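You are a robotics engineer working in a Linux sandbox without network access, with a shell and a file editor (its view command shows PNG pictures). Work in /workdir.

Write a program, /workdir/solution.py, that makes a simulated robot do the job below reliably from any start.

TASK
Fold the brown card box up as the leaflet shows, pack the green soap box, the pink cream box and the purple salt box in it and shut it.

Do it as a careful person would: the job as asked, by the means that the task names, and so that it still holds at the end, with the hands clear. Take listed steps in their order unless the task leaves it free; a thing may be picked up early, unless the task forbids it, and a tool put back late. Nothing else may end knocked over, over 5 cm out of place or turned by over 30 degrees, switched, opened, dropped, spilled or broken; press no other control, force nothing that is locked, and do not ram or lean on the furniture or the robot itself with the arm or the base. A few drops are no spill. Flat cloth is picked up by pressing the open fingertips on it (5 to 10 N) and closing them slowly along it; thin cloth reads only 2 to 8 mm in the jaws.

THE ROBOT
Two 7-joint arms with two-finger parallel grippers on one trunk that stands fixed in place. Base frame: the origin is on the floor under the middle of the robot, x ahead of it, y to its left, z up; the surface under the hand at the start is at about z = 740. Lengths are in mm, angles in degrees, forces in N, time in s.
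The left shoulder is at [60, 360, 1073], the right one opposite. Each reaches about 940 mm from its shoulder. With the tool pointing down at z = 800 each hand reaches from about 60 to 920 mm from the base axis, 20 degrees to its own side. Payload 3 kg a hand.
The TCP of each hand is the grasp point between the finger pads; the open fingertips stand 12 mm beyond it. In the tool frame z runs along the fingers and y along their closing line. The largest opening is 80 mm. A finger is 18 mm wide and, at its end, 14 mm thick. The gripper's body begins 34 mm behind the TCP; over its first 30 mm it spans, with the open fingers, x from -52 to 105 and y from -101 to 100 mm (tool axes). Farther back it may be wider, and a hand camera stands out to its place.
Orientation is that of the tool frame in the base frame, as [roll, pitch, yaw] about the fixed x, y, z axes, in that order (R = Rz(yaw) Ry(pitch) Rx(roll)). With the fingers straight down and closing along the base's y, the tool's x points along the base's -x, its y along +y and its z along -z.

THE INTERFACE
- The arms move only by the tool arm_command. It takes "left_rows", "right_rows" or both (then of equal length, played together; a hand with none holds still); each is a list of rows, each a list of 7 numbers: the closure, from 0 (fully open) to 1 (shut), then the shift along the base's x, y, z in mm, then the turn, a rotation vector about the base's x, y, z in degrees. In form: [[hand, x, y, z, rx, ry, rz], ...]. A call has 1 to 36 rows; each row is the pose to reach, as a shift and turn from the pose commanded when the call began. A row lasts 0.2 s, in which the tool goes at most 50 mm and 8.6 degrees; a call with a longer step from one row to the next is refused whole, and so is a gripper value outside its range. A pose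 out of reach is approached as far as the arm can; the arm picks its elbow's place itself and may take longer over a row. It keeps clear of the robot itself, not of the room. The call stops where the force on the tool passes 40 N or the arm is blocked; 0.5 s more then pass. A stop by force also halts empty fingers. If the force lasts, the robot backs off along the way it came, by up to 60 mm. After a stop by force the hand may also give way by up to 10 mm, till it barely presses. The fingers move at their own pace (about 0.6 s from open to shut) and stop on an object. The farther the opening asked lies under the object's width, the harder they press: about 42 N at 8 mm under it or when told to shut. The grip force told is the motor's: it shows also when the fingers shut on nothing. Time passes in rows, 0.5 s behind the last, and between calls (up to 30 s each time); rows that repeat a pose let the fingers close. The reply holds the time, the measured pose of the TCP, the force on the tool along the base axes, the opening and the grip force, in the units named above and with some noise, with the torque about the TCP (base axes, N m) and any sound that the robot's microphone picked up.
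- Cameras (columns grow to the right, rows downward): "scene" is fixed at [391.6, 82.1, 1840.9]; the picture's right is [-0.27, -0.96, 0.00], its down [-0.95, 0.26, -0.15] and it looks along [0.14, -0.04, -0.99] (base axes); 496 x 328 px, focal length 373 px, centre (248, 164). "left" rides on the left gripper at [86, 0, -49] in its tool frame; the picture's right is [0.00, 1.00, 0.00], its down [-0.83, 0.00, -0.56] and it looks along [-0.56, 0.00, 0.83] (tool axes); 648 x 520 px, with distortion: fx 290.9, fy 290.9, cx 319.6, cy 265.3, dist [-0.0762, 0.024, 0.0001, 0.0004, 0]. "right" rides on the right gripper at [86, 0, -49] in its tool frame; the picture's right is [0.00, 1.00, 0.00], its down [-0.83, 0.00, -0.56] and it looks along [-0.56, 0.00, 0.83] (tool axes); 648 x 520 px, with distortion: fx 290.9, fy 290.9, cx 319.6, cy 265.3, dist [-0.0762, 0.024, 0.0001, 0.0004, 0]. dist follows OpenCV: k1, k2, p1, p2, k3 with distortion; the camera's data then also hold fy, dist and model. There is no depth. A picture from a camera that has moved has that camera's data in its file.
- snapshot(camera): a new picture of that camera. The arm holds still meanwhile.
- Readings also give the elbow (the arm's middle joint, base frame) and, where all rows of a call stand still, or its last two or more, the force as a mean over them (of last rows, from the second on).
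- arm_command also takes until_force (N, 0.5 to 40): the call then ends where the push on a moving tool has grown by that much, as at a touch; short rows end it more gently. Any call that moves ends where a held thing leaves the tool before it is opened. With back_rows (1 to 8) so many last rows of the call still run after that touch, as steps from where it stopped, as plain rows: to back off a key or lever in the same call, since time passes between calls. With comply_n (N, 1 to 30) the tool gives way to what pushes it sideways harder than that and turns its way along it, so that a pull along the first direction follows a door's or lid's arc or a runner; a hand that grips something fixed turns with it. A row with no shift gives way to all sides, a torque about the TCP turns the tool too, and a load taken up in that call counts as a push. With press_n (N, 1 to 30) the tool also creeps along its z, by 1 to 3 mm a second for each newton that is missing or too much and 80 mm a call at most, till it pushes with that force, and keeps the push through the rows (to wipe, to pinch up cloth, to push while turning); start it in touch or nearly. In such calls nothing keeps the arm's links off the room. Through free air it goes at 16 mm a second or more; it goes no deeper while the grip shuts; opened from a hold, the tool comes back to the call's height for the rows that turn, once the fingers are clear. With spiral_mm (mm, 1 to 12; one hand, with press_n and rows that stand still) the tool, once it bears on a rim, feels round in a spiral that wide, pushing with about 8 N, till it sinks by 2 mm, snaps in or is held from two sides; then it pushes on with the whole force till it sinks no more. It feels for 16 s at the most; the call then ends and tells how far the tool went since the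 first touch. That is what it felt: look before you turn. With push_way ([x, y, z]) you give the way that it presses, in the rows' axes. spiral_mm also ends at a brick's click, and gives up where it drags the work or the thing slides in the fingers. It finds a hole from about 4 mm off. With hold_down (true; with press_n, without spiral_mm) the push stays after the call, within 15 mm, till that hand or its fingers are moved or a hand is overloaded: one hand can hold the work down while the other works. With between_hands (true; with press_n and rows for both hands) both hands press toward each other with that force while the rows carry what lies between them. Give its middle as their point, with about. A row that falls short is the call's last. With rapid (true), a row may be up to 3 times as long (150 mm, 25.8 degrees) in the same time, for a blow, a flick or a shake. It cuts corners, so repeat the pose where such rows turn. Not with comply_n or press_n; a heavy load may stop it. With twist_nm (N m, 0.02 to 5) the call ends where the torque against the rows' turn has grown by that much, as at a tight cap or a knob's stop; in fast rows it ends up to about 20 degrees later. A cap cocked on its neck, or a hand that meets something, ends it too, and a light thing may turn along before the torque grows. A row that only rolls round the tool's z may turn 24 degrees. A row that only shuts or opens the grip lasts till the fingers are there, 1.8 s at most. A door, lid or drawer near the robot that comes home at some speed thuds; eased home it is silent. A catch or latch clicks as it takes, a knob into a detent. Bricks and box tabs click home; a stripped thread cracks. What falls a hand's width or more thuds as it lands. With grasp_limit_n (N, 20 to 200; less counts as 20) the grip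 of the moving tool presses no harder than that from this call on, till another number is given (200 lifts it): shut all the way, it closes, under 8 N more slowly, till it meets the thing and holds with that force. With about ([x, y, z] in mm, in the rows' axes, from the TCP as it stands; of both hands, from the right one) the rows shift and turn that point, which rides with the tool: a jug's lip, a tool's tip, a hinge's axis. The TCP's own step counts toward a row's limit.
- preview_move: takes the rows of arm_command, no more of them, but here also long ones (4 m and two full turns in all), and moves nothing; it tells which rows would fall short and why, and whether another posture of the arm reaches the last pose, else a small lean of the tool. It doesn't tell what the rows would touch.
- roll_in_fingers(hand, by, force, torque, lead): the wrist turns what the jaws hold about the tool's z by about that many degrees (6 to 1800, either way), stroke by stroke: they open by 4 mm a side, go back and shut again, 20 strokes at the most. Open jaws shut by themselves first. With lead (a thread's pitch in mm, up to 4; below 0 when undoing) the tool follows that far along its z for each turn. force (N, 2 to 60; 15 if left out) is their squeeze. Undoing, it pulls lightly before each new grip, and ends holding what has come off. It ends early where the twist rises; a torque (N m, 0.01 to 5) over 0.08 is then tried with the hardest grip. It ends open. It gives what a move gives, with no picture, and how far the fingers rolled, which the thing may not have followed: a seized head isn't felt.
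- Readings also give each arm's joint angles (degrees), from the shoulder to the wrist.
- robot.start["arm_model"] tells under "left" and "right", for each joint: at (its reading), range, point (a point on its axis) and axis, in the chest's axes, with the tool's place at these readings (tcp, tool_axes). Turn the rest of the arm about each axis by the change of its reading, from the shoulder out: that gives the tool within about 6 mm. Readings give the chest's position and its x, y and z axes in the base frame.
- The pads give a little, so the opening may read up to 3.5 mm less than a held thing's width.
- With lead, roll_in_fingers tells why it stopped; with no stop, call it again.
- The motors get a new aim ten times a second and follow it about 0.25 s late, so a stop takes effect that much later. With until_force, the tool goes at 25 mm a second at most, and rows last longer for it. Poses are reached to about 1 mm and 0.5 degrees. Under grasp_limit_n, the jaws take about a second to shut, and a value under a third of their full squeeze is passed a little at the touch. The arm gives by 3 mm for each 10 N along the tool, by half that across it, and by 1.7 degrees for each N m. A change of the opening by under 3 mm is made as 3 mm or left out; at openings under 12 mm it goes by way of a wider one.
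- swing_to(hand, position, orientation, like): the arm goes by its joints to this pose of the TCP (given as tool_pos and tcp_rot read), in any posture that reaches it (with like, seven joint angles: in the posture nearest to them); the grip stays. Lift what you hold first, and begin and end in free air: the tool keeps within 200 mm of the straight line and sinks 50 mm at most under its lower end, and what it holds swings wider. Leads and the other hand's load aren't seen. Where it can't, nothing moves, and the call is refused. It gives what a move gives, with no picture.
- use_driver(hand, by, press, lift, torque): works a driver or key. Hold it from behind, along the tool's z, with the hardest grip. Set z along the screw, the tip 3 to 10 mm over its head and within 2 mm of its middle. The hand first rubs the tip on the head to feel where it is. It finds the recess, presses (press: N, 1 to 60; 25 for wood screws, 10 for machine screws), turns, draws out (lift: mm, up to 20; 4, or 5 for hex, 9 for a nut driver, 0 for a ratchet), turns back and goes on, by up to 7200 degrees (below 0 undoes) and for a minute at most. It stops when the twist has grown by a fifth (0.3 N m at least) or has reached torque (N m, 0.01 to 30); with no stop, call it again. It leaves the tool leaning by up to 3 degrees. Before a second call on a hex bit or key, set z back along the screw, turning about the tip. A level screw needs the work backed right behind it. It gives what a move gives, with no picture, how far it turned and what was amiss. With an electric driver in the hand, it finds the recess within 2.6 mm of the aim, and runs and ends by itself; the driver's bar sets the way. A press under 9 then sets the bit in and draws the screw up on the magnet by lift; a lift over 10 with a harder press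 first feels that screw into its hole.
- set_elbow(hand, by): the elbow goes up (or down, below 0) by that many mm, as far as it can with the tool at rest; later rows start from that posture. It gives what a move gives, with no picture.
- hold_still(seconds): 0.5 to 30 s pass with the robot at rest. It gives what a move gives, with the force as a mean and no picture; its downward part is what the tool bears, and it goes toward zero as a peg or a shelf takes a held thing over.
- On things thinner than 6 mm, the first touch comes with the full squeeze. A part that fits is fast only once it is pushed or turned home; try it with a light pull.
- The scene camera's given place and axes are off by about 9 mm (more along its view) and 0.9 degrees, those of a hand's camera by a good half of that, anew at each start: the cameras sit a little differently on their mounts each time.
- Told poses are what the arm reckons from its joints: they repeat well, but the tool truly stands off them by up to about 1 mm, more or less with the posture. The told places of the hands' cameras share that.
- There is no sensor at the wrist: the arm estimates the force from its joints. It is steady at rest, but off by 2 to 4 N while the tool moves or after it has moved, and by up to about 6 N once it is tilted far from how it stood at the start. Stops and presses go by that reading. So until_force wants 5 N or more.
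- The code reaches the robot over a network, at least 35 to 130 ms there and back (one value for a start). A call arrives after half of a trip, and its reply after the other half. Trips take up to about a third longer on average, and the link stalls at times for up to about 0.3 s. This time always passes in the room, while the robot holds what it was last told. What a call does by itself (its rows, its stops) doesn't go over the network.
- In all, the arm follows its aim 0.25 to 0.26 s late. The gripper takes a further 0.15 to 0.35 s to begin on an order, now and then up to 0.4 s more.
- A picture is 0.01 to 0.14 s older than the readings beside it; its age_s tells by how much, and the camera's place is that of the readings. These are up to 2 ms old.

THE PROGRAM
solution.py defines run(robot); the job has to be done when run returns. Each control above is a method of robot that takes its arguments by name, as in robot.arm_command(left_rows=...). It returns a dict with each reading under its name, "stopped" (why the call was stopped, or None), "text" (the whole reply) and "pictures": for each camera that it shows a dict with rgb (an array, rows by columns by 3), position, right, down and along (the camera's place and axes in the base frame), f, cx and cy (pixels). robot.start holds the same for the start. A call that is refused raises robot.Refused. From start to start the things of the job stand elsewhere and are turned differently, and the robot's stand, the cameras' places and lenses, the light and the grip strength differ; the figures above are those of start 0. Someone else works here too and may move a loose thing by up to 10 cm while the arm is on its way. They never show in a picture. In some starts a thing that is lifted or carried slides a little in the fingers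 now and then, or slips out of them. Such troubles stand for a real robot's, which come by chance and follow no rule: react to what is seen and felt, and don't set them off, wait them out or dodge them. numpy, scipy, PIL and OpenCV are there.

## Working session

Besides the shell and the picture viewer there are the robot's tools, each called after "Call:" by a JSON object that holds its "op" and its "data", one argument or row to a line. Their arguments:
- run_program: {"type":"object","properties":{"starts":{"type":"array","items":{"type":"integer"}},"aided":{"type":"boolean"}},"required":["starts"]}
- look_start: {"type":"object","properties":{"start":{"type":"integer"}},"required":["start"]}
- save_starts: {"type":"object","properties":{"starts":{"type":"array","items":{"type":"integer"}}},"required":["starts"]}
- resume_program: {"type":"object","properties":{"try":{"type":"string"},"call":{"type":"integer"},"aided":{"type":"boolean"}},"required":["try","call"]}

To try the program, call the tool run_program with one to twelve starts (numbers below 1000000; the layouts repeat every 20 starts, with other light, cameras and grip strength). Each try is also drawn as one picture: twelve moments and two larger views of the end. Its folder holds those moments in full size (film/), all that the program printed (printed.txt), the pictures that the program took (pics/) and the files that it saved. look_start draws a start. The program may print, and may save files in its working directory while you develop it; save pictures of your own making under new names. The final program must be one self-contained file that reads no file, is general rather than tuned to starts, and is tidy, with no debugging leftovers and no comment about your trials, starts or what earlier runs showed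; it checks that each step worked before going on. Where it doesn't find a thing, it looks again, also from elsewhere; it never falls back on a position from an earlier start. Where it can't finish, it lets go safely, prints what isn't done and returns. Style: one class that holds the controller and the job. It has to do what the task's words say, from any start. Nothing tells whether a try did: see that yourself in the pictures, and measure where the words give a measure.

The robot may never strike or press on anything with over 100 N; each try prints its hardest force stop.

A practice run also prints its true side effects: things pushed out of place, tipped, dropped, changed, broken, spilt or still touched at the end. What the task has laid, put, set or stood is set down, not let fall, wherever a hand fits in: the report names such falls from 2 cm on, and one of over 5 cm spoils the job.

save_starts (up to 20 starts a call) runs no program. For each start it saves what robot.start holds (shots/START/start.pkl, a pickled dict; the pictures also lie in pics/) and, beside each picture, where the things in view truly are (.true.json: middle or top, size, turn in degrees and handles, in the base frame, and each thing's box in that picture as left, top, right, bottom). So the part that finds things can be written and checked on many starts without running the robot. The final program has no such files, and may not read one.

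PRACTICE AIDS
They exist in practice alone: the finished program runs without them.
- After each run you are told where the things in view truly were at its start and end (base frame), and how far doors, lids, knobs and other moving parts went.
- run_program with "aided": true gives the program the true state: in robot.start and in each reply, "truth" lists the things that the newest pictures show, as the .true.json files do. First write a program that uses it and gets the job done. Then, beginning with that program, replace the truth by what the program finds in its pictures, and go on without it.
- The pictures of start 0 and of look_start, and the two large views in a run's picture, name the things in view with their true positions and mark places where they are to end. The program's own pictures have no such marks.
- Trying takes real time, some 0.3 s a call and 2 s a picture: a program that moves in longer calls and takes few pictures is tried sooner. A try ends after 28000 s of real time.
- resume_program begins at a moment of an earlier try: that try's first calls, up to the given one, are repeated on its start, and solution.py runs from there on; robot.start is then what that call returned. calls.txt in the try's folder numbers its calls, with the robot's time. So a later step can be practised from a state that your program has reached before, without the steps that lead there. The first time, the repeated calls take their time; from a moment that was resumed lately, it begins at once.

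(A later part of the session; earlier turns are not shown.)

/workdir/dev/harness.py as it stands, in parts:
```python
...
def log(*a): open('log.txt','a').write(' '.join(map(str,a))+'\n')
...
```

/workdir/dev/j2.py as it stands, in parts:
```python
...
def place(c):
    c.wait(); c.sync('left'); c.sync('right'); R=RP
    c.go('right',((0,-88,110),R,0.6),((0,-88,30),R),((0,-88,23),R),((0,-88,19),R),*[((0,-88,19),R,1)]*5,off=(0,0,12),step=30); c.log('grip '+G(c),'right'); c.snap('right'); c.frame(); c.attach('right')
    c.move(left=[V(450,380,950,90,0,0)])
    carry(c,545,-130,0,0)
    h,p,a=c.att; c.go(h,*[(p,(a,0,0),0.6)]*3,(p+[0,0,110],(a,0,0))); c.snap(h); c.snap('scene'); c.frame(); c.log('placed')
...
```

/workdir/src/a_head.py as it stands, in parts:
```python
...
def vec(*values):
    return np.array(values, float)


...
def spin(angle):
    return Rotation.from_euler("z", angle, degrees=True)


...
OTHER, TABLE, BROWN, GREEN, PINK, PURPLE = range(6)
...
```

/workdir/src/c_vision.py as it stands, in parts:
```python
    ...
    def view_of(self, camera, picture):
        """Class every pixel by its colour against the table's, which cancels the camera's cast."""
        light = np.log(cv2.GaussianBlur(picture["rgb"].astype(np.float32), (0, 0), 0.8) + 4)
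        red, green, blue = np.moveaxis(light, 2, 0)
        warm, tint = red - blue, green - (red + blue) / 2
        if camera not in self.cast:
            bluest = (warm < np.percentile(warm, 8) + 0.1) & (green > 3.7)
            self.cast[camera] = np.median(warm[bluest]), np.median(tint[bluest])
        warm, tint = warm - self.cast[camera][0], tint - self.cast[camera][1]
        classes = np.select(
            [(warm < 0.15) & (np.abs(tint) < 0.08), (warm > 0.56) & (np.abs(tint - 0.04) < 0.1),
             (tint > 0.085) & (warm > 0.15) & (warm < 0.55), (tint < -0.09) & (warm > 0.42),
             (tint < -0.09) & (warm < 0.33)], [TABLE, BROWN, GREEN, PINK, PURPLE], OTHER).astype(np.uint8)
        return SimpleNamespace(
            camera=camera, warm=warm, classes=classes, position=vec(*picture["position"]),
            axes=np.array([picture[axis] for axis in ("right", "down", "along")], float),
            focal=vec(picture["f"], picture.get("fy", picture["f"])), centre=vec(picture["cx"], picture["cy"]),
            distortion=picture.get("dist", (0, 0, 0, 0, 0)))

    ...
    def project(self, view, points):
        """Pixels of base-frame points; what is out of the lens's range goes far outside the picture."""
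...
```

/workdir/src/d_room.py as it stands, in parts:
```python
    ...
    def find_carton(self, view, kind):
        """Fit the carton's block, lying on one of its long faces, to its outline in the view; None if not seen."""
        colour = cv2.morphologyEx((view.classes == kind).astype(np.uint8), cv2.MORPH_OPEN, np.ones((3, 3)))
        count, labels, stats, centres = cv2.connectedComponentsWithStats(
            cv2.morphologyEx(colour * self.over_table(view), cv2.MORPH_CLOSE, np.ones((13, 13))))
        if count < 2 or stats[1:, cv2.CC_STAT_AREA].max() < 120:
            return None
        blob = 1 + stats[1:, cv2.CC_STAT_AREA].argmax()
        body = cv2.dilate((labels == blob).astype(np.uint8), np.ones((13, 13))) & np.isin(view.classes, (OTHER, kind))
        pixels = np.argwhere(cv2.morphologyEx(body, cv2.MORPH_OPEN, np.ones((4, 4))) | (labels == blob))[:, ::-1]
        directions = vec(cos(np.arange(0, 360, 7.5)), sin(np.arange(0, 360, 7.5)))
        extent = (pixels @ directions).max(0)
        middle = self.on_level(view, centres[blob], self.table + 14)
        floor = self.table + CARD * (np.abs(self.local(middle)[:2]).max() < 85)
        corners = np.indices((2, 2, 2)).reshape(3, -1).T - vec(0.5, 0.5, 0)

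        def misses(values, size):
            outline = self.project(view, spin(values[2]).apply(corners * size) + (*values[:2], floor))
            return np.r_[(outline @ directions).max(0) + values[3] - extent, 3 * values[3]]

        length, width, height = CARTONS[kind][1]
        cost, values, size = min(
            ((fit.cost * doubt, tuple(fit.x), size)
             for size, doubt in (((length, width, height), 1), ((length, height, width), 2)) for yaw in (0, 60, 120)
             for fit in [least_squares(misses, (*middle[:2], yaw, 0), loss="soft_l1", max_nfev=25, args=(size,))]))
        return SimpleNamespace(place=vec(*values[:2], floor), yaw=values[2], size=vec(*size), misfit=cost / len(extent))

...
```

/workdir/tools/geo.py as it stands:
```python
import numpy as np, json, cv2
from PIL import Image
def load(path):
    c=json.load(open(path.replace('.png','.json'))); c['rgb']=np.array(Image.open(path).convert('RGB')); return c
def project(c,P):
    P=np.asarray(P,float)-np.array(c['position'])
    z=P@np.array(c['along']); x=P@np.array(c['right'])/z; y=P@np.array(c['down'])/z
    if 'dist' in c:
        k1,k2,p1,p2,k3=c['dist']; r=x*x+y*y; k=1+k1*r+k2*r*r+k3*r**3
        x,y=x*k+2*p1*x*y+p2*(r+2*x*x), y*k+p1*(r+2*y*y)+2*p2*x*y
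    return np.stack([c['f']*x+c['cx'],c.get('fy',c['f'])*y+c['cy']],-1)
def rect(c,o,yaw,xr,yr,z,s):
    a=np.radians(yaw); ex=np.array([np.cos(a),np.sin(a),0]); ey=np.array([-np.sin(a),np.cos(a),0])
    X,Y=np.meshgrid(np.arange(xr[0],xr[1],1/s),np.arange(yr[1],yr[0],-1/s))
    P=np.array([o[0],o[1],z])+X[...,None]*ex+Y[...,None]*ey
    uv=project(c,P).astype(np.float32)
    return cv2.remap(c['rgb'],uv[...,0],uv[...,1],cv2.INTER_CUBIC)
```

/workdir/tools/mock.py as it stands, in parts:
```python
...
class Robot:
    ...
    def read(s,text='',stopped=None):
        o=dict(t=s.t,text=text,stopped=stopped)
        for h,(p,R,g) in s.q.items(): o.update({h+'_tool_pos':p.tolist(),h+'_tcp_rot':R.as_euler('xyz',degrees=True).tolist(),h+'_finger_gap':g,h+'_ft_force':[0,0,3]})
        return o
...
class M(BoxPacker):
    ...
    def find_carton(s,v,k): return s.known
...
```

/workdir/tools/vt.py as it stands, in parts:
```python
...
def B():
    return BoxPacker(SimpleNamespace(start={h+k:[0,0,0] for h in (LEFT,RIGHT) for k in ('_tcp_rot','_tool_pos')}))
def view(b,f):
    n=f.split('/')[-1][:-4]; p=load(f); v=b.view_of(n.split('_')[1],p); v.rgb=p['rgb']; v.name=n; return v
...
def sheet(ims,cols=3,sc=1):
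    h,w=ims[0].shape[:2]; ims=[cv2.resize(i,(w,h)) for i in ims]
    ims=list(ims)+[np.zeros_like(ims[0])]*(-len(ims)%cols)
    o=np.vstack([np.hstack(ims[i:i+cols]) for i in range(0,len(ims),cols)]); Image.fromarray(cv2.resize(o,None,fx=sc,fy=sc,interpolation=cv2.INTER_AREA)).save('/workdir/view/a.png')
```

```bash
cd /workdir; cat dev/harness.py dev/mk.py; cat tools/sumlog.py; cat tools/vt.py
```

```text
# ======================= dev harness
import json, pickle, sys, traceback, time
SHORT={'left side':('side',-1),'right side':('side',1),'left front ear':('front ear',-1),'right front ear':('front ear',1),'left back ear':('back ear',-1),'right back ear':('back ear',1),'front wall':'front','wall top':'top','inner wall':'inner','back wall':'back','lid':'lid','left lid wing':('wing',-1),'right lid wing':('wing',1),'lid flap':'flap'}
def sh(k): return k if isinstance(k,str) else ''.join(w[0] for w in k[0].split())+'NF'[k[1]>0]
def log(*a): open('log.txt','a').write(' '.join(map(str,a))+'\n')
fm=lambda v,d=0:','.join(f'{x:.{d}f}' for x in v)
class Proxy:
    def __init__(s,r): s._r=r; s.n=0; s.start=r.start; s.Refused=r.Refused; s.T={}; s.seen={}; s.p=None; s.fresh=set(); s.t=r.start['t']
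    def __getattr__(s,k):
        def f(**a):
            s.n+=1; o=getattr(s._r,k)(**a); p=s.p; s.fresh=set(); ch=''; s.t=o.get('t',s.t)
            for t in o.get('truth') or []:
                n=t['name']; s.T[n]=t; s.fresh.add(n); q=SHORT.get(n.replace('brown card box ',''))
                if q and abs(t['now']-s.seen.get(n,0))>1.4: s.seen[n]=t['now']; ch+=f" {sh(q)}={t['now']:.0f}"
                elif 'size' in t and 'centre' in t and 'yaw' in t:
                    v=np.r_[t['centre'],t['yaw'],t['tilt']]
                    if np.abs(v-s.seen.get(n,0)).max()>1.4: s.seen[n]=v; ch+=f" {n.split()[0]}@{fm(v)}"
            fr=sys._getframe(1)
            while fr.f_code.co_name in ('move','go','grip','wait','look','<listcomp>'): fr=fr.f_back
            m=f"{s.n} [{s.t:.0f}] {fr.f_code.co_name}:{fr.f_lineno}"
            if k=='snapshot': m+=' snap '+a['camera']
            else:
                for h in (LEFT,RIGHT):
                    F=spin(-p.box[2]).apply(o[h+'_ft_force'])
                    if h+'_rows' in a or np.linalg.norm(F)>8:
                        tip=p.local(vec(*o[h+'_tool_pos'])+Rotation.from_euler('xyz',o[h+'_tcp_rot'],degrees=True).apply((0,0,12)))
                        m+=f" {h[0].upper()} {fm(tip,1)} F{fm(F)} g{o[h+'_finger_gap']:.1f}"
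                open('joints.txt','a').write(json.dumps([s.n,o['left_joint angles'],o['right_joint angles']])+'\n')
                ex=[l for l in o['text'].split('\n') if l.strip() and not l.replace('left','right').startswith(('t:','chest','right_tool','right_tcp','right_ft','right_mean','right_wrist','right_finger_gap','right_grip_f','right_joint','right_elbow','right joints','stops so'))]
                ch+=' '+' | '.join('TOUCH' if 'as was asked' in l else l[:230] for l in ex)
            log(m+ch); return o
        return f
class Dev(BoxPacker):
    def state(s): return pickle.loads(pickle.dumps({**{k:v for k,v in s.__dict__.items() if k not in('robot','reading','rim_points','marks','skip')},'n':s.robot.n,'t':s.robot.t,'sig':s.reading['left_tool_pos']+s.reading['right_tool_pos']}))
    def truth_err(s):
        T,fresh=s.robot.T,s.robot.fresh
        if 'brown card box' not in fresh: return ''
        b=T['brown card box']; A=[(0,0)]; B=[b['centre'][:2]]
        for k,q in {'left side':(-86.5,0),'right side':(86.5,0),'front wall':(0,-91.5),'back wall':(0,91.5)}.items():
            if 'brown card box '+k in fresh: A.append(q); B.append(T['brown card box '+k]['pivot'][:2])
        A=vec(*A)@[1,1j]; B=vec(*B)@[1,1j]
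        z=((B-B.mean())*np.conj(A-A.mean())).sum()+8000*np.exp(1j*np.radians(b['yaw'])); z/=abs(z); o=B.mean()-z*A.mean()
        s.true=vec(o.real,o.imag,np.degrees(np.angle(z))); e=s.box-s.true; e[:2]=spin(-s.box[2]).apply([*e[:2],0])[:2]
        return 'err '+fm(e,1)
    def tf(s): return {q:s.robot.T['brown card box '+n]['now'] for n,q in SHORT.items() if 'brown card box '+n in s.robot.T}
    def locate(s,*c,creases=()):
        st=s.state(); r='LOST'; t=time.process_time()
        try: r=super().locate(*c,creases=creases); return r
        finally:
            e=s.truth_err(); tf=s.tf()
            log('   LOCATE',r if r=='LOST' else f'moved {r:.1f}',fm(s.box,1),e,*[f"{sh(k)} {s.folds[k]:.0f}/{tf.get(k,999):.0f}" for k in creases],f'{time.process_time()-t:.1f}s')
            pickle.dump(dict(st=st,cams=c,creases=creases,true=s.__dict__.get('true') if e else None,tf=tf,end=s.robot.n),open('looks.pkl','ab'))
    def find_carton(s,v,kind):
        c=super().find_carton(v,kind); t=s.robot.T.get(CARTONS[kind][0])
        if sys._getframe(1).f_code.co_name=='seek':
            log('   CARTON',kind,c and f"{fm(c.place)} local {fm(s.local(c.place),1)} yaw {c.yaw:.0f} h{c.size[2]:.0f} mis {c.misfit:.2f}",c and t and f"err {fm(c.place[:2]-t['centre'][:2],1)} {(c.yaw-t['yaw']+90)%180-90:.1f}")
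            pickle.dump(dict(st=s.state(),kind=kind,true=t,end=s.robot.n),open('cartons.pkl','ab'))
        return c
    def plan(s,st):
        p=super().plan(st); log('   PLAN',p,f'slack {s.slack((s.box if p is None else p)[None],st)[0]:.0f}'); return p
    def survey(s):
        super().survey(); log('   SURVEY',fm(s.box,1),s.truth_err(),'leaflet',s.leaflet,{k:fm(v,1) for k,v in s.mounts.items()},{k:fm(c.place) for k,c in s.cartons.items()})
    def withdraw(s):
        log('   TROUBLE',sys.exc_info()[1]); s.troubles=s.__dict__.get('troubles',0)+1
        if s.troubles>MAXT: raise SystemExit
        super().withdraw()
    def attempt(s,name,step):
        if s.skip and name!=s.skip: return True
        s.skip=None
        if name==UNTIL: raise SystemExit
        s.marks[name]=s.state(); pickle.dump(s.marks,open('marks.pkl','wb')); log('---',name,f'(call {s.robot.n})')
        return super().attempt(name,step)
def run(robot):
    r=Proxy(robot); p=Dev(r); r.p=p; p.marks={}; p.skip=None
    if RESUME:
        sig=vec(*robot.start['left_tool_pos'],*robot.start['right_tool_pos'])
        name,st=min(((n,pickle.loads(bytes.fromhex(h))) for n,h in RESUME),key=lambda x:np.abs(sig-x[1]['sig']).sum())
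        r.n=st.pop('n'); st.pop('t'); st.pop('sig'); st.pop('troubles',0); p.__dict__.update(st); p.skip=name; p.wait(0.5)
    try: p.run()
    except SystemExit: print('dev stop')
    except Exception: print(traceback.format_exc()[-700:]); log(traceback.format_exc())
    if r.T:
        try:
            for c in (LEFT,RIGHT): r.snapshot(camera=c)
        except Exception: pass
        log('END',*[f'{sh(k)}={v:.0f}' for k,v in p.tf().items()])
"mk.py final | dev [until=STEP] [maxt=N] [RUN:markprefix[:as step] ...]"
import sys,glob,pickle
src=''.join(open(f).read() for f in sorted(glob.glob('/workdir/src/?_*.py')))
if sys.argv[1]=='dev':
    res=[]; o=dict(until=None,maxt='4')
    for a in sys.argv[2:]:
        if '=' in a: k,v=a.split('='); o[k]=v; continue
        r,m,*z=a.split(':'); run=sorted(glob.glob(f'/workdir/runs/{r}' if 'start' in r else f'/workdir/runs/{r}*'))[-1]; M=pickle.load(open(run+'/marks.pkl','rb'))
        name=[k for k in M if m in k][0]; res.append((z[0] if z else name,pickle.dumps(M[name]).hex())); print('resume',run.split('/')[-1],M[name]['n'],name)
    src+=open('/workdir/dev/harness.py').read()+f"RESUME={res!r}\nUNTIL={o['until']!r}\nMAXT={o['maxt']}\n"
open('/workdir/solution.py','w').write(src); compile(src,'s','exec')
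"sumlog.py RUN [all]: troubles and worst vision errors per step"
import sys,glob,re,numpy as np
S={}
for f in sorted(glob.glob(f'/workdir/runs/{sys.argv[1]}*/log.txt')):
    st=''; n=f.split('/')[-2].split('start')[1]; end=''
    for l in open(f):
        l=l.rstrip()
        if l.startswith('---'): st=l[4:].split(' (')[0].replace('the ',''); S.setdefault(st,[])
        elif 'LOCATE' in l:
            m=re.search(r'err (\S+)',l); cr=re.findall(r'(\w+) (-?\d+)/(-?\d+)',l)
            S[st].append((n,np.array(eval(m[1])) if m else None,cr,'LOST' in l))
        elif re.search('TROUBLE|out of reach|leant|passed its|thud|Error|left the',l): print(n,st,'|',l.strip()[:260])
        elif l.startswith('END'): print(n,l)
if len(sys.argv)>2:
  for st,R in S.items():
    E=[(n,e) for n,e,_,lost in R if e is not None and not lost]
    if not R: continue
    o=f'{st[:22]:22s}'
    if E:
        A=np.array([e for n,e in E]); o+=f' mean {A.mean(0).round(1)} max '+' '.join(f'{A[np.abs(A[:,i]).argmax(),i]:.1f}({E[np.abs(A[:,i]).argmax()][0]})' for i in range(3))
    C={}
    for n,e,cr,lost in R:
        for k,a,b in cr:
            if b!='999': C.setdefault(k,[]).append((int(a)-int(b),int(b)))
    for k,v in C.items(): v=np.array(v); o+=f' {k} {v[:,1].min()}..{v[:,1].max()} e{v[:,0].min()}..{v[:,0].max()}'
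    print(o)
"offline vision harness"
import sys,glob,time,re,json,pickle; sys.path.insert(0,'/workdir/tools')
from geo import load
import numpy as np, cv2
from PIL import Image
exec(''.join(open(f).read() for f in sorted(glob.glob('/workdir/src/?_*.py'))))
np.set_printoptions(precision=1,suppress=True,linewidth=200)
def B():
    return BoxPacker(SimpleNamespace(start={h+k:[0,0,0] for h in (LEFT,RIGHT) for k in ('_tcp_rot','_tool_pos')}))
def view(b,f):
    n=f.split('/')[-1][:-4]; p=load(f); v=b.view_of(n.split('_')[1],p); v.rgb=p['rgb']; v.name=n; return v
def views(b,run,pat='*'):
    run=glob.glob(f'/workdir/runs/{run}')[0]
    return [view(b,f) for f in sorted(glob.glob(f'{run}/pics/{pat}.png')) if '/000_' not in f and 'scene' not in f]
def overlay(b,v,span=3):
    im=v.rgb.copy(); m=b.silhouette(v); cs,_=cv2.findContours(m,cv2.RETR_LIST,cv2.CHAIN_APPROX_NONE); cv2.drawContours(im,cs,-1,(255,0,0),1)
    for p in b.edges(v,span)[2]: cv2.circle(im,tuple(np.round(p).astype(int)),1,(0,255,0),-1)
    return im[::-1,::-1] if v.camera!='scene' else im
def sheet(ims,cols=3,sc=1):
    h,w=ims[0].shape[:2]; ims=[cv2.resize(i,(w,h)) for i in ims]
    ims=list(ims)+[np.zeros_like(ims[0])]*(-len(ims)%cols)
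    o=np.vstack([np.hstack(ims[i:i+cols]) for i in range(0,len(ims),cols)]); Image.fromarray(cv2.resize(o,None,fx=sc,fy=sc,interpolation=cv2.INTER_AREA)).save('/workdir/view/a.png')
```

View /workdir/runs/048_start19/pics/169_right.png

```text
The path /workdir/runs/048_start19/pics/169_right.png does not exist. Please provide a valid path.
```

```bash
cd /workdir; ls runs | tail -8; ls runs/048_start19/pics | tail -30; grep -n "CARTON\|TROUBLE" runs/048_start19/log.txt | head -30; cat tools/geo.py | head -30
```

```text
047_start0
047_start19
047_start8
047_start9
048_start0
048_start19
048_start8
048_start9
204_right.json
204_right.png
207_right.json
207_right.png
209_right.json
209_right.png
211_right.json
211_right.png
213_right.json
213_right.png
215_right.json
215_right.png
221_right.json
221_right.png
223_right.json
223_right.png
225_right.json
225_right.png
227_right.json
227_right.png
229_right.json
229_right.png
231_right.json
231_right.png
234_right.json
234_right.png
235_left.json
235_left.png
236_right.json
236_right.png
102:   TROUBLE the crease stands at only 5 degrees
211:   CARTON 3 511,-344,740 local 197.0,-470.5,0.0 yaw -32 h22 mis 3.25 err -0.1,-0.0 -1.8
214:   CARTON 3 511,-344,740 local 197.0,-470.4,0.0 yaw 147 h22 mis 3.47 err -0.1,0.1 -2.8
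217:   CARTON 3 511,-344,740 local 196.8,-470.3,0.0 yaw 149 h22 mis 3.51 err -0.3,0.3 -1.4
220:   CARTON 3 511,-344,740 local 197.4,-470.4,0.0 yaw 147 h22 mis 3.45 err 0.3,0.0 -3.0
223:   CARTON 3 511,-344,740 local 197.0,-470.5,0.0 yaw 149 h22 mis 3.51 err -0.1,0.1 -1.5
226:   CARTON 3 512,-344,740 local 197.7,-470.1,0.0 yaw 147 h22 mis 3.40 err 0.6,0.3 -2.8
229:   CARTON 3 511,-344,740 local 197.0,-470.3,0.0 yaw -31 h22 mis 3.45 err -0.1,0.2 -1.4
230:   TROUBLE it cannot be found
237:   CARTON 3 511,-344,740 local 197.0,-470.5,0.0 yaw -31 h22 mis 3.35 err -0.2,0.0 -1.2
240:   CARTON 3 511,-344,740 local 197.2,-470.3,0.0 yaw 147 h22 mis 3.60 err 0.1,0.1 -2.9
243:   CARTON 3 511,-344,740 local 196.7,-470.5,0.0 yaw 149 h22 mis 3.48 err -0.5,0.1 -1.4
246:   CARTON 3 511,-344,740 local 197.2,-470.4,0.0 yaw 147 h22 mis 3.44 err 0.1,0.1 -2.8
249:   CARTON 3 510,-344,740 local 196.6,-470.4,0.0 yaw 149 h22 mis 3.38 err -0.5,0.3 -1.5
252:   CARTON 3 511,-344,740 local 196.9,-470.3,0.0 yaw -32 h22 mis 3.48 err -0.2,0.2 -1.7
255:   CARTON 3 511,-344,740 local 197.0,-470.4,0.0 yaw -32 h22 mis 3.56 err -0.1,0.1 -1.9
256:   TROUBLE it cannot be found
import numpy as np, json, cv2
from PIL import Image
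def load(path):
    c=json.load(open(path.replace('.png','.json'))); c['rgb']=np.array(Image.open(path).convert('RGB')); return c
def project(c,P):
    P=np.asarray(P,float)-np.array(c['position'])
    z=P@np.array(c['along']); x=P@np.array(c['right'])/z; y=P@np.array(c['down'])/z
    if 'dist' in c:
        k1,k2,p1,p2,k3=c['dist']; r=x*x+y*y; k=1+k1*r+k2*r*r+k3*r**3
        x,y=x*k+2*p1*x*y+p2*(r+2*x*x), y*k+p1*(r+2*y*y)+2*p2*x*y
    return np.stack([c['f']*x+c['cx'],c.get('fy',c['f'])*y+c['cy']],-1)
def rect(c,o,yaw,xr,yr,z,s):
    a=np.radians(yaw); ex=np.array([np.cos(a),np.sin(a),0]); ey=np.array([-np.sin(a),np.cos(a),0])
    X,Y=np.meshgrid(np.arange(xr[0],xr[1],1/s),np.arange(yr[1],yr[0],-1/s))
    P=np.array([o[0],o[1],z])+X[...,None]*ex+Y[...,None]*ey
    uv=project(c,P).astype(np.float32)
    return cv2.remap(c['rgb'],uv[...,0],uv[...,1],cv2.INTER_CUBIC)
```

```bash
cd /workdir/tools; cat > tc.py <<'EOF'
"replay carton looks"
from vt import *
def recs(pat):
    for f in sorted(glob.glob(f'/workdir/runs/{pat}/cartons.pkl')):
        with open(f,'rb') as h:
            while True:
                try: r=pickle.load(h)
                except EOFError: break
                r['run']=f.rsplit('/',1)[0]; yield r
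def setup(r):
    b=B(); b.__dict__.update(r['st']); return b
COL=np.array([(0,0,0),(90,110,160),(150,100,40),(0,255,0),(255,120,180),(160,0,255)],np.uint8)
if __name__=='__main__':
    ims=[]
    for r in recs(sys.argv[1]):
        b=setup(r); f=glob.glob(f"{r['run']}/pics/{r['end']:03d}_right.png")
        v=view(b,f[0]); c=b.find_carton(v,r['kind']); t=r['true']
        print(r['run'][-11:],r['end'],r['kind'],c and f"{c.misfit:.2f} h{c.size[2]:.0f}",c and t and (c.place[:2]-t['centre'][:2],round((c.yaw-t['yaw']+90)%180-90,1)))
        if f"{r['run'].split('start')[1]}:{r['end']}" in sys.argv[2:]: ims+=[v.rgb,COL[v.classes]]
    if ims: sheet(ims,2,0.8)
EOF
python tc.py '048*' 19:204 
```

```text
Traceback (most recent call last):
  File "/workdir/tools/tc.py", line 17, in <module>
    v=view(b,f[0]); c=b.find_carton(v,r['kind']); t=r['true']
             ~^^^
IndexError: list index out of range
```

```bash
cd /workdir/tools; ls ../runs/048_start0/pics | tr '\n' ' ' | sed 's/[0-9a-z_]*.json //g'; echo; grep -n "snap" ../runs/048_start0/log.txt | awk '{print $1,$5}' | tr '\n' ' '; head -5 ../runs/048_start0/calls.txt
```

```text
000_left.png 000_right.png 000_scene.png 002_left.png 003_right.png 006_left.png 007_right.png 009_left.png 010_right.png 013_left.png 014_right.png 020_right.png 033_right.png 041_right.png 053_left.png 054_right.png 060_right.png 073_right.png 082_right.png 091_right.png 102_right.png 127_left.png 133_left.png 136_left.png 142_left.png 149_left.png 163_left.png 165_right.png 172_left.png 177_left.png 180_right.png 182_right.png 188_left.png 194_left.png 196_right.png 198_right.png 205_left.png 210_left.png 212_right.png 216_right.png 225_right.png 232_left.png 243_left.png 254_left.png 266_left.png 272_right.png 280_left.png 293_left.png 294_right.png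 296_left.png 297_right.png 
3:2 left 4:3 right 6:5 left 7:6 right 9:8 left 10:9 right 14:11 left 15:12 right 21:17 right 32:27 right 41:33 right 52:42 left 53:43 right 59:48 right 71:58 right 80:65 right 89:72 right 100:81 right 125:101 left 131:106 left 137:109 left 143:114 left 151:120 left 166:132 left 170:134 right 177:140 left 183:145 left 186:147 right 190:149 right 197:155 left 203:160 left 206:162 right 210:164 right 217:170 left 223:175 left 226:177 right 231:180 right 243:189 right 250:195 left 262:205 left 274:215 left 287:226 left 295:232 right 303:239 left 316:251 left 317:252 right 320:254 left 321:255 right 1 1.8 s arm_command
2 1.9 s snapshot
3 2.0 s snapshot
4 5.4 s arm_command
5 5.5 s snapshot
```

```bash
cd /workdir/tools; cat >> vt.py <<'EOF'
def picmap(run):
    calls=[int(l.split()[0]) for l in open(run+'/log.txt') if ' snap ' in l]
    return dict(zip(calls,[f for f in sorted(glob.glob(run+'/pics/*.png')) if '/000_' not in f and not f.endswith('marked.png')]))
def recs(pat,name='cartons'):
    for f in sorted(glob.glob(f'/workdir/runs/{pat}/{name}.pkl')):
        with open(f,'rb') as h:
            while True:
                try: r=pickle.load(h)
                except EOFError: break
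                r['run']=f.rsplit('/',1)[0]; yield r
def setup(r):
    b=B(); b.__dict__.update(r['st']); return b
COL=np.array([(0,0,0),(90,110,160),(150,100,40),(0,255,0),(255,120,180),(160,0,255)],np.uint8)
EOF
cat > tc.py <<'EOF'
"replay carton looks"
from vt import *
ims=[]
for r in recs(sys.argv[1]):
    b=setup(r); f=picmap(r['run'])[r['end']]
    v=view(b,f); c=b.find_carton(v,r['kind']); t=r['true']
    print(r['run'][-11:],r['end'],r['kind'],c and f"{c.misfit:.2f} h{c.size[2]:.0f}",c and t and (c.place[:2]-t['centre'][:2],round(float(c.yaw-t['yaw']+90)%180-90,1)))
    if f"{r['run'].split('start')[1]}:{r['end']}" in sys.argv[2:]: ims+=[v.rgb,COL[v.classes]]
if ims: sheet(ims,2,0.8)
EOF
python tc.py '048*' | awk 'NR<21||NR>33'
```

```text
/048_start0 134 3 0.23 h22 (array([ 1.2, -0.4]), -0.1)
/048_start0 147 3 0.89 h22 (array([-0.1, -0.2]), -0.0)
/048_start0 149 4 0.30 h22 (array([ 1.1, -0.9]), 0.5)
/048_start0 162 4 0.22 h22 (array([0. , 0.1]), -0.2)
/048_start0 164 5 0.33 h22 (array([ 0.5, -1.3]), 1.1)
/048_start0 177 5 0.37 h22 (array([0.2, 0.5]), 1.2)
048_start19 169 3 3.25 h22 (array([-0.1, -0. ]), -1.8)
048_start19 171 3 3.47 h22 (array([-0.1,  0.1]), -2.8)
048_start19 173 3 3.51 h22 (array([-0.3,  0.3]), -1.4)
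048_start19 175 3 3.45 h22 (array([0.3, 0. ]), -3.0)
048_start19 177 3 3.51 h22 (array([-0.1,  0.1]), -1.5)
048_start19 179 3 3.40 h22 (array([0.6, 0.3]), -2.8)
048_start19 181 3 3.45 h22 (array([-0.1,  0.2]), -1.4)
048_start19 187 3 3.35 h22 (array([-0.2,  0. ]), -1.2)
048_start19 189 3 3.60 h22 (array([0.1, 0.1]), -2.9)
048_start19 191 3 3.48 h22 (array([-0.5,  0.1]), -1.4)
048_start19 193 3 3.44 h22 (array([0.1, 0.1]), -2.8)
048_start19 195 3 3.38 h22 (array([-0.5,  0.3]), -1.5)
048_start19 197 3 3.48 h22 (array([-0.2,  0.2]), -1.7)
048_start19 199 3 3.56 h22 (array([-0.1,  0.1]), -1.9)
```

```bash
cd /workdir/tools; python tc.py '048*' 19:169 0:147 | awk 'NR>20'
```

```text
/048_start8 139 3 0.16 h22 (array([0.7, 1.2]), -0.9)
/048_start8 152 3 0.18 h22 (array([-0. ,  3.4]), -0.4)
/048_start8 154 4 0.11 h22 (array([1.5, 0.6]), 0.5)
/048_start8 167 4 0.14 h22 (array([0.5, 0.1]), 0.1)
/048_start8 169 5 0.27 h22 (array([-0.3,  0.6]), -0.7)
/048_start8 182 5 0.24 h22 (array([0.7, 0. ]), -0.6)
/048_start9 147 3 0.27 h22 (array([0.2, 0.4]), 1.0)
/048_start9 160 3 0.33 h22 (array([-0.4,  0.3]), 1.5)
/048_start9 162 4 0.22 h22 (array([ 0.9, -1. ]), 0.4)
/048_start9 175 4 0.09 h22 (array([ 1., -0.]), -0.1)
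/048_start9 177 5 0.54 h22 (array([1.6, 0.3]), 1.5)
/048_start9 179 5 0.19 h22 (array([ 1.1, -0. ]), 0.2)
/048_start9 192 5 0.17 h22 (array([-0.2, -0. ]), -0.9)
```

View /workdir/view/a.png

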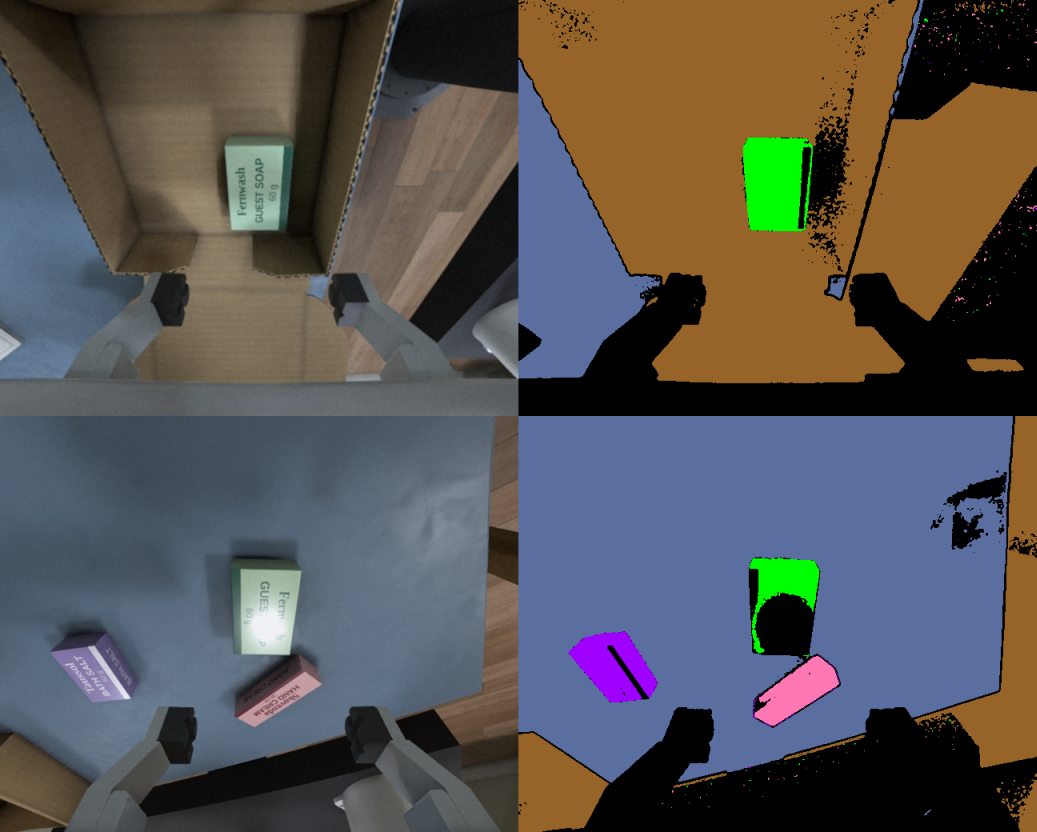

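```bash
cd /workdir; python - <<'EOF'
import re
p='src/c_vision.py'; s=open(p).read()
s=s.replace("(tint > 0.085) & (warm > 0.15) & (warm < 0.55)","(tint > 0.085) & (warm < 0.55)")
s=s.replace("camera=camera, warm=warm, classes=classes,","camera=camera, warm=warm, light=light.mean(2), classes=classes,")
open(p,'w').write(s)
p='src/d_room.py'; s=open(p).read()
old=s[s.index("        blob = 1 + stats[1:, cv2.CC_STAT_AREA].argmax()\n        body"):s.index("        directions = vec(cos")]
new='''        blob = (labels == 1 + stats[1:, cv2.CC_STAT_AREA].argmax()).astype(np.uint8)
        pale = (view.classes == OTHER) & (view.light > np.median(view.light[blob > 0]))
        pale = cv2.morphologyEx(blob | pale, cv2.MORPH_OPEN, np.ones((4, 4)))
        for _ in range(int(blob.sum() ** 0.5 / 2)):  # glare and white print belong to the carton
            blob |= cv2.dilate(blob, np.ones((3, 3))) & pale
        pixels = np.argwhere(blob)[:, ::-1]
'''
s=s.replace(old,new).replace("count, labels, stats, centres = cv2","count, labels, stats, _ = cv2").replace("centres[blob]","pixels.mean(0)")
open(p,'w').write(s)
EOF
cd tools; python tc.py '048*' | awk 'NR<9||NR>20'; cat t3.py
```

```text
/048_start0 134 3 0.30 h22 (array([ 0.8, -0.3]), 0.9)
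/048_start0 147 3 0.41 h22 (array([ 0.4, -0. ]), 0.7)
/048_start0 149 4 0.40 h22 (array([ 1.1, -1. ]), 0.6)
/048_start0 162 4 0.31 h22 (array([-0.1,  0. ]), 0.0)
/048_start0 164 5 0.24 h22 (array([ 0.7, -1.2]), 0.3)
/048_start0 177 5 0.44 h22 (array([-0.2,  0.5]), 1.1)
048_start19 169 3 1.31 h22 (array([-0.1,  0.1]), -1.5)
048_start19 171 3 1.17 h22 (array([-0.6,  0.3]), -1.1)
/048_start8 139 3 0.22 h22 (array([0.4, 1.6]), -0.0)
/048_start8 152 3 0.17 h22 (array([-0.1,  3.3]), -0.3)
/048_start8 154 4 0.17 h22 (array([1.1, 0.2]), 0.3)
/048_start8 167 4 0.17 h22 (array([ 0.3, -0. ]), 0.0)
/048_start8 169 5 0.14 h22 (array([-0.5,  0.9]), 0.2)
/048_start8 182 5 0.62 h22 (array([-0.1, -0.3]), -0.7)
/048_start9 147 3 0.13 h22 (array([0.7, 1. ]), 0.4)
/048_start9 160 3 0.16 h22 (array([0.2, 0.4]), 0.4)
/048_start9 162 4 0.17 h22 (array([ 0.4, -1.1]), 0.3)
/048_start9 175 4 0.18 h22 (array([ 0.7, -0.2]), -0.1)
/048_start9 177 5 0.20 h22 (array([0.9, 0.1]), 0.1)
/048_start9 179 5 0.19 h22 (array([ 0.9, -0.2]), 0.4)
/048_start9 192 5 0.71 h22 (array([-0.9, -0.4]), -1.3)
from vt import *
from layouts import things
S={}
for run in sorted(glob.glob('/workdir/runs/04[56]*')):
    name=run.split('/')[-1]; b=B(); V=views(b,name); t=time.time(); T=things(int(name.split('start')[1])%20)
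    b.search(V[:2],range(-180,180,4)); b.fit(V[:4],calibrate=True,spans=(16,8,4,3)); t0=time.time()
    b.map_room(V[:4]); t1=time.time(); b.note_cartons(V[:4]); t2=time.time()
    L=T.get('leaflet'); out=f"{name[4:]:8s} edge {400-b.inside_table(vec(400,100,0)):.0f} right {-300-b.inside_table(vec(650,-300,0)):.0f} leaf {b.leaflet}"
    if L: a=(L['yaw']+45)%90-45; out+=f" true {vec(*L['centre'][:2])-96.5*vec(cos(a),sin(a))} {a}"
    for k,c in b.cartons.items():
        t=T.get(CARTONS[k][0])
        if t: out+=f" | {c.place[:2]-t['centre'][:2]} {(c.yaw-t['yaw']+90)%180-90:.0f} {c.size[2]:.0f} {c.misfit:.2f}"
    print(out,f'{t1-t0:.1f} {t2-t1:.1f}'); S[name]={k:v for k,v in b.__dict__.items() if k!='robot'}
pickle.dump(S,open('/workdir/view/states.pkl','wb'))
```

```bash
cd /workdir/tools; cat > tc2.py <<'EOF'
from vt import *
ims=[]
for r in recs(sys.argv[1]):
    if f"{r['run'].split('start')[1]}:{r['end']}" not in sys.argv[2:]: continue
    b=setup(r); v=view(b,picmap(r['run'])[r['end']])
    L={}
    def tr(f,e,a):
        if f.f_code.co_name=='find_carton':
            if e=='return': L.update(f.f_locals)
            return tr
    sys.settrace(tr); c=b.find_carton(v,r['kind']); sys.settrace(None)
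    m=L['pixels'].mean(0).astype(int); sl=np.s_[max(m[1]-90,0):m[1]+90,max(m[0]-90,0):m[0]+90]
    im=v.rgb.copy(); cs,_=cv2.findContours(L['blob'],cv2.RETR_LIST,cv2.CHAIN_APPROX_NONE); cv2.drawContours(im,cs,-1,(255,0,0),1)
    for p in b.project(v,spin(c.yaw).apply(L['corners']*c.size)+c.place): cv2.circle(im,tuple(np.round(p).astype(int)),1,(0,0,255),-1)
    ims+=[im[sl],COL[v.classes][sl]]
sheet(ims,4,1.7)
EOF
python tc2.py '048*' 19:169 9:192 8:152 8:182
```

```text
(no output)
```

View /workdir/view/a.png

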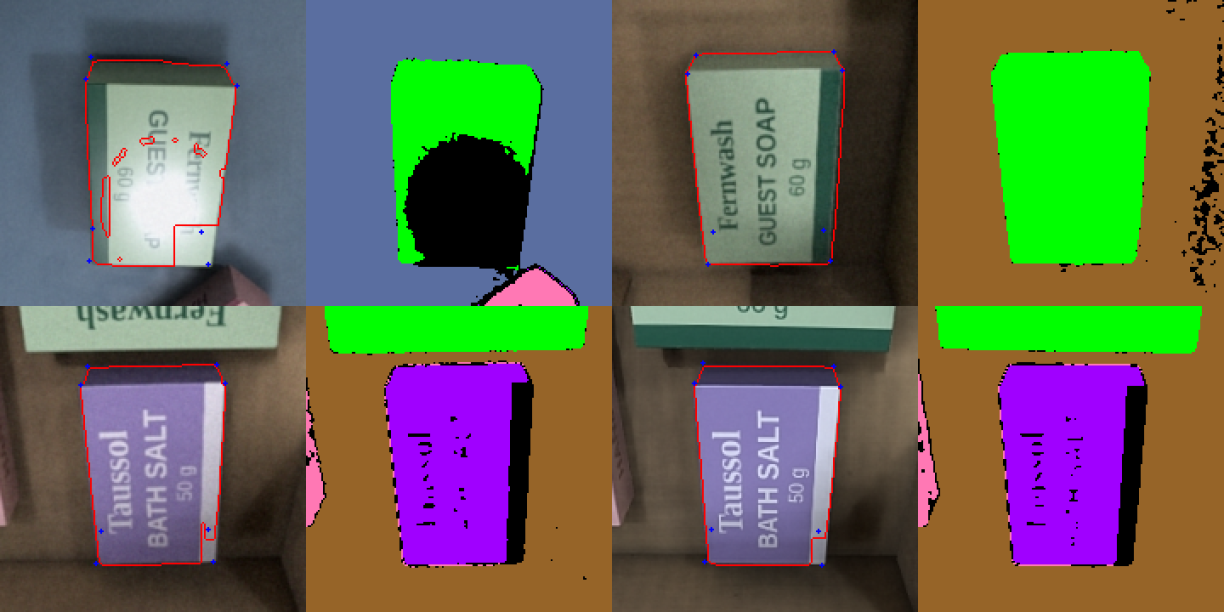

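```bash
cd /workdir; python - <<'EOF'
p='src/d_room.py'; s=open(p).read()
s=s.replace("pale = cv2.morphologyEx(blob | pale, cv2.MORPH_OPEN, np.ones((4, 4)))","pale = cv2.morphologyEx(pale.astype(np.uint8), cv2.MORPH_OPEN, np.ones((3, 3)))")
s=s.replace("blob |= cv2.dilate(blob, np.ones((3, 3))) & pale","blob |= cv2.dilate(blob, np.ones((5, 5))) & pale")
open(p,'w').write(s)
EOF
cd tools; python tc.py '048*' | awk 'NR<9||NR>20' | sed 's/array//' ; python t3.py | sed 's/leaf.*true[^|]*//' 
```

```text
/048_start0 134 3 0.32 h22 (([ 0.9, -0.7]), 0.7)
/048_start0 147 3 0.40 h22 (([ 0.7, -0.4]), 0.3)
/048_start0 149 4 0.43 h22 (([ 1.3, -1.5]), 0.4)
/048_start0 162 4 0.34 h22 (([-0.4, -0.3]), -0.3)
/048_start0 164 5 0.23 h22 (([ 1.2, -1.4]), -0.2)
/048_start0 177 5 0.39 h22 (([-0.5, -0. ]), 0.8)
048_start19 169 3 0.17 h22 (([-1.,  0.]), -0.2)
048_start19 171 3 0.22 h22 (([-1.4,  0.1]), 0.1)
/048_start8 139 3 0.21 h22 (([0.2, 1.1]), -0.3)
/048_start8 152 3 0.16 h22 (([0.1, 2.9]), -0.6)
/048_start8 154 4 0.18 h22 (([ 0.8, -0. ]), 0.0)
/048_start8 167 4 0.17 h22 (([-0.1, -0.2]), -0.2)
/048_start8 169 5 0.13 h22 (([-0.4,  0.5]), -0.0)
/048_start8 182 5 0.70 h22 (([-0.5, -0.4]), -0.9)
/048_start9 147 3 0.19 h22 (([1.4, 0.8]), -0.0)
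/048_start9 160 3 0.17 h22 (([ 0.3, -0. ]), 0.2)
/048_start9 162 4 0.19 h22 (([-0.1, -1. ]), 0.1)
/048_start9 175 4 0.21 h22 (([ 0.3, -0.4]), -0.4)
/048_start9 177 5 0.24 h22 (([ 0.9, -0.3]), -0.3)
/048_start9 179 5 0.25 h22 (([ 0.9, -0.7]), 0.2)
/048_start9 192 5 0.80 h22 (([-1.3, -0.5]), -1.4)
start0   edge 378 right -416 leaf [878. 224.   2.] | [  1.9 -10. ] 6 22 0.31 | [ 3.8 -1.8] 1 22 0.15 | [ 1.9 -1.4] -0 22 0.10 0.1 0.3
start11  edge 278 right -368 leaf [670. 280.   8.] | [-0.6 -2.7] -1 22 0.18 | [-1.1 -2.8] -1 22 0.18 | [-0.4 -3.2] -1 22 0.11 0.1 0.4
start19  edge 280 right -518 | [-0.4 -1.7] 0 22 0.25 | [ 0.7 -1.9] -2 22 0.26 | [-0.2 -0.3] 0 22 0.11 0.1 0.3
start9   edge 278 right -416 leaf [826. 156.  10.] | [ 1.1 -0.3] -1 22 0.17 | [ 0.9 -1.1] -0 22 0.16 | [-0.1 -0.5] 1 22 0.09 0.1 0.4
start10  edge 330 right -516 leaf [898.  68.  -6.] | [-0.8 -2.1] -0 22 0.16 | [0.8 0.6] -0 22 0.17 | [ 0.7 -1. ] 1 22 0.06 0.1 0.3
start17  edge 278 right -566 leaf [734. 192.  -6.] | [ 1.  -2.1] 2 22 0.14 | [ 0.9 -1.4] -0 22 0.39 | [ 0.5 -0.6] 1 22 0.13 0.1 0.3
start18  edge 230 right -467 | [0.3 0. ] 0 22 0.15 | [ 0.4 -1. ] 0 22 0.27 | [ 0.3 -0.3] 2 22 0.22 0.1 0.3
start20  edge 378 right -416 leaf [878. 224.   4.] | [1.7 0.4] 1 22 0.31 | [ 2.9 -2.8] 1 22 0.13 | [ 1.7 -1.6] -0 22 0.06 0.1 0.3
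start29  edge 282 right -420 leaf [830. 152.  10.] | [ 2.4 -1.6] -0 22 0.13 | [ 3. -2.] -0 22 0.21 | [ 1.1 -2.8] -0 22 0.08 0.1 0.4
start3   edge 376 right -564 | [ 1.3 -1.9] -1 22 0.17 | [ 1.3 -0.3] 0 22 0.15 | [0.2 2.5] 3 22 0.32 0.1 0.4
start5   edge 378 right -564 leaf [882.  24.   0.] | [-0.1  0.9] 0 22 0.15 | [1.  0.9] 2 22 0.13 | [-2.3 -3.3] -0 22 0.07 0.1 0.3
start6   edge 330 right -467 leaf [842. 176.   0.] | [ 1.6 -0.3] 0 22 0.27 | [ 2.  -0.9] -0 22 0.25 | [ 1.4 -1.9] -0 22 0.08 0.1 0.3
```

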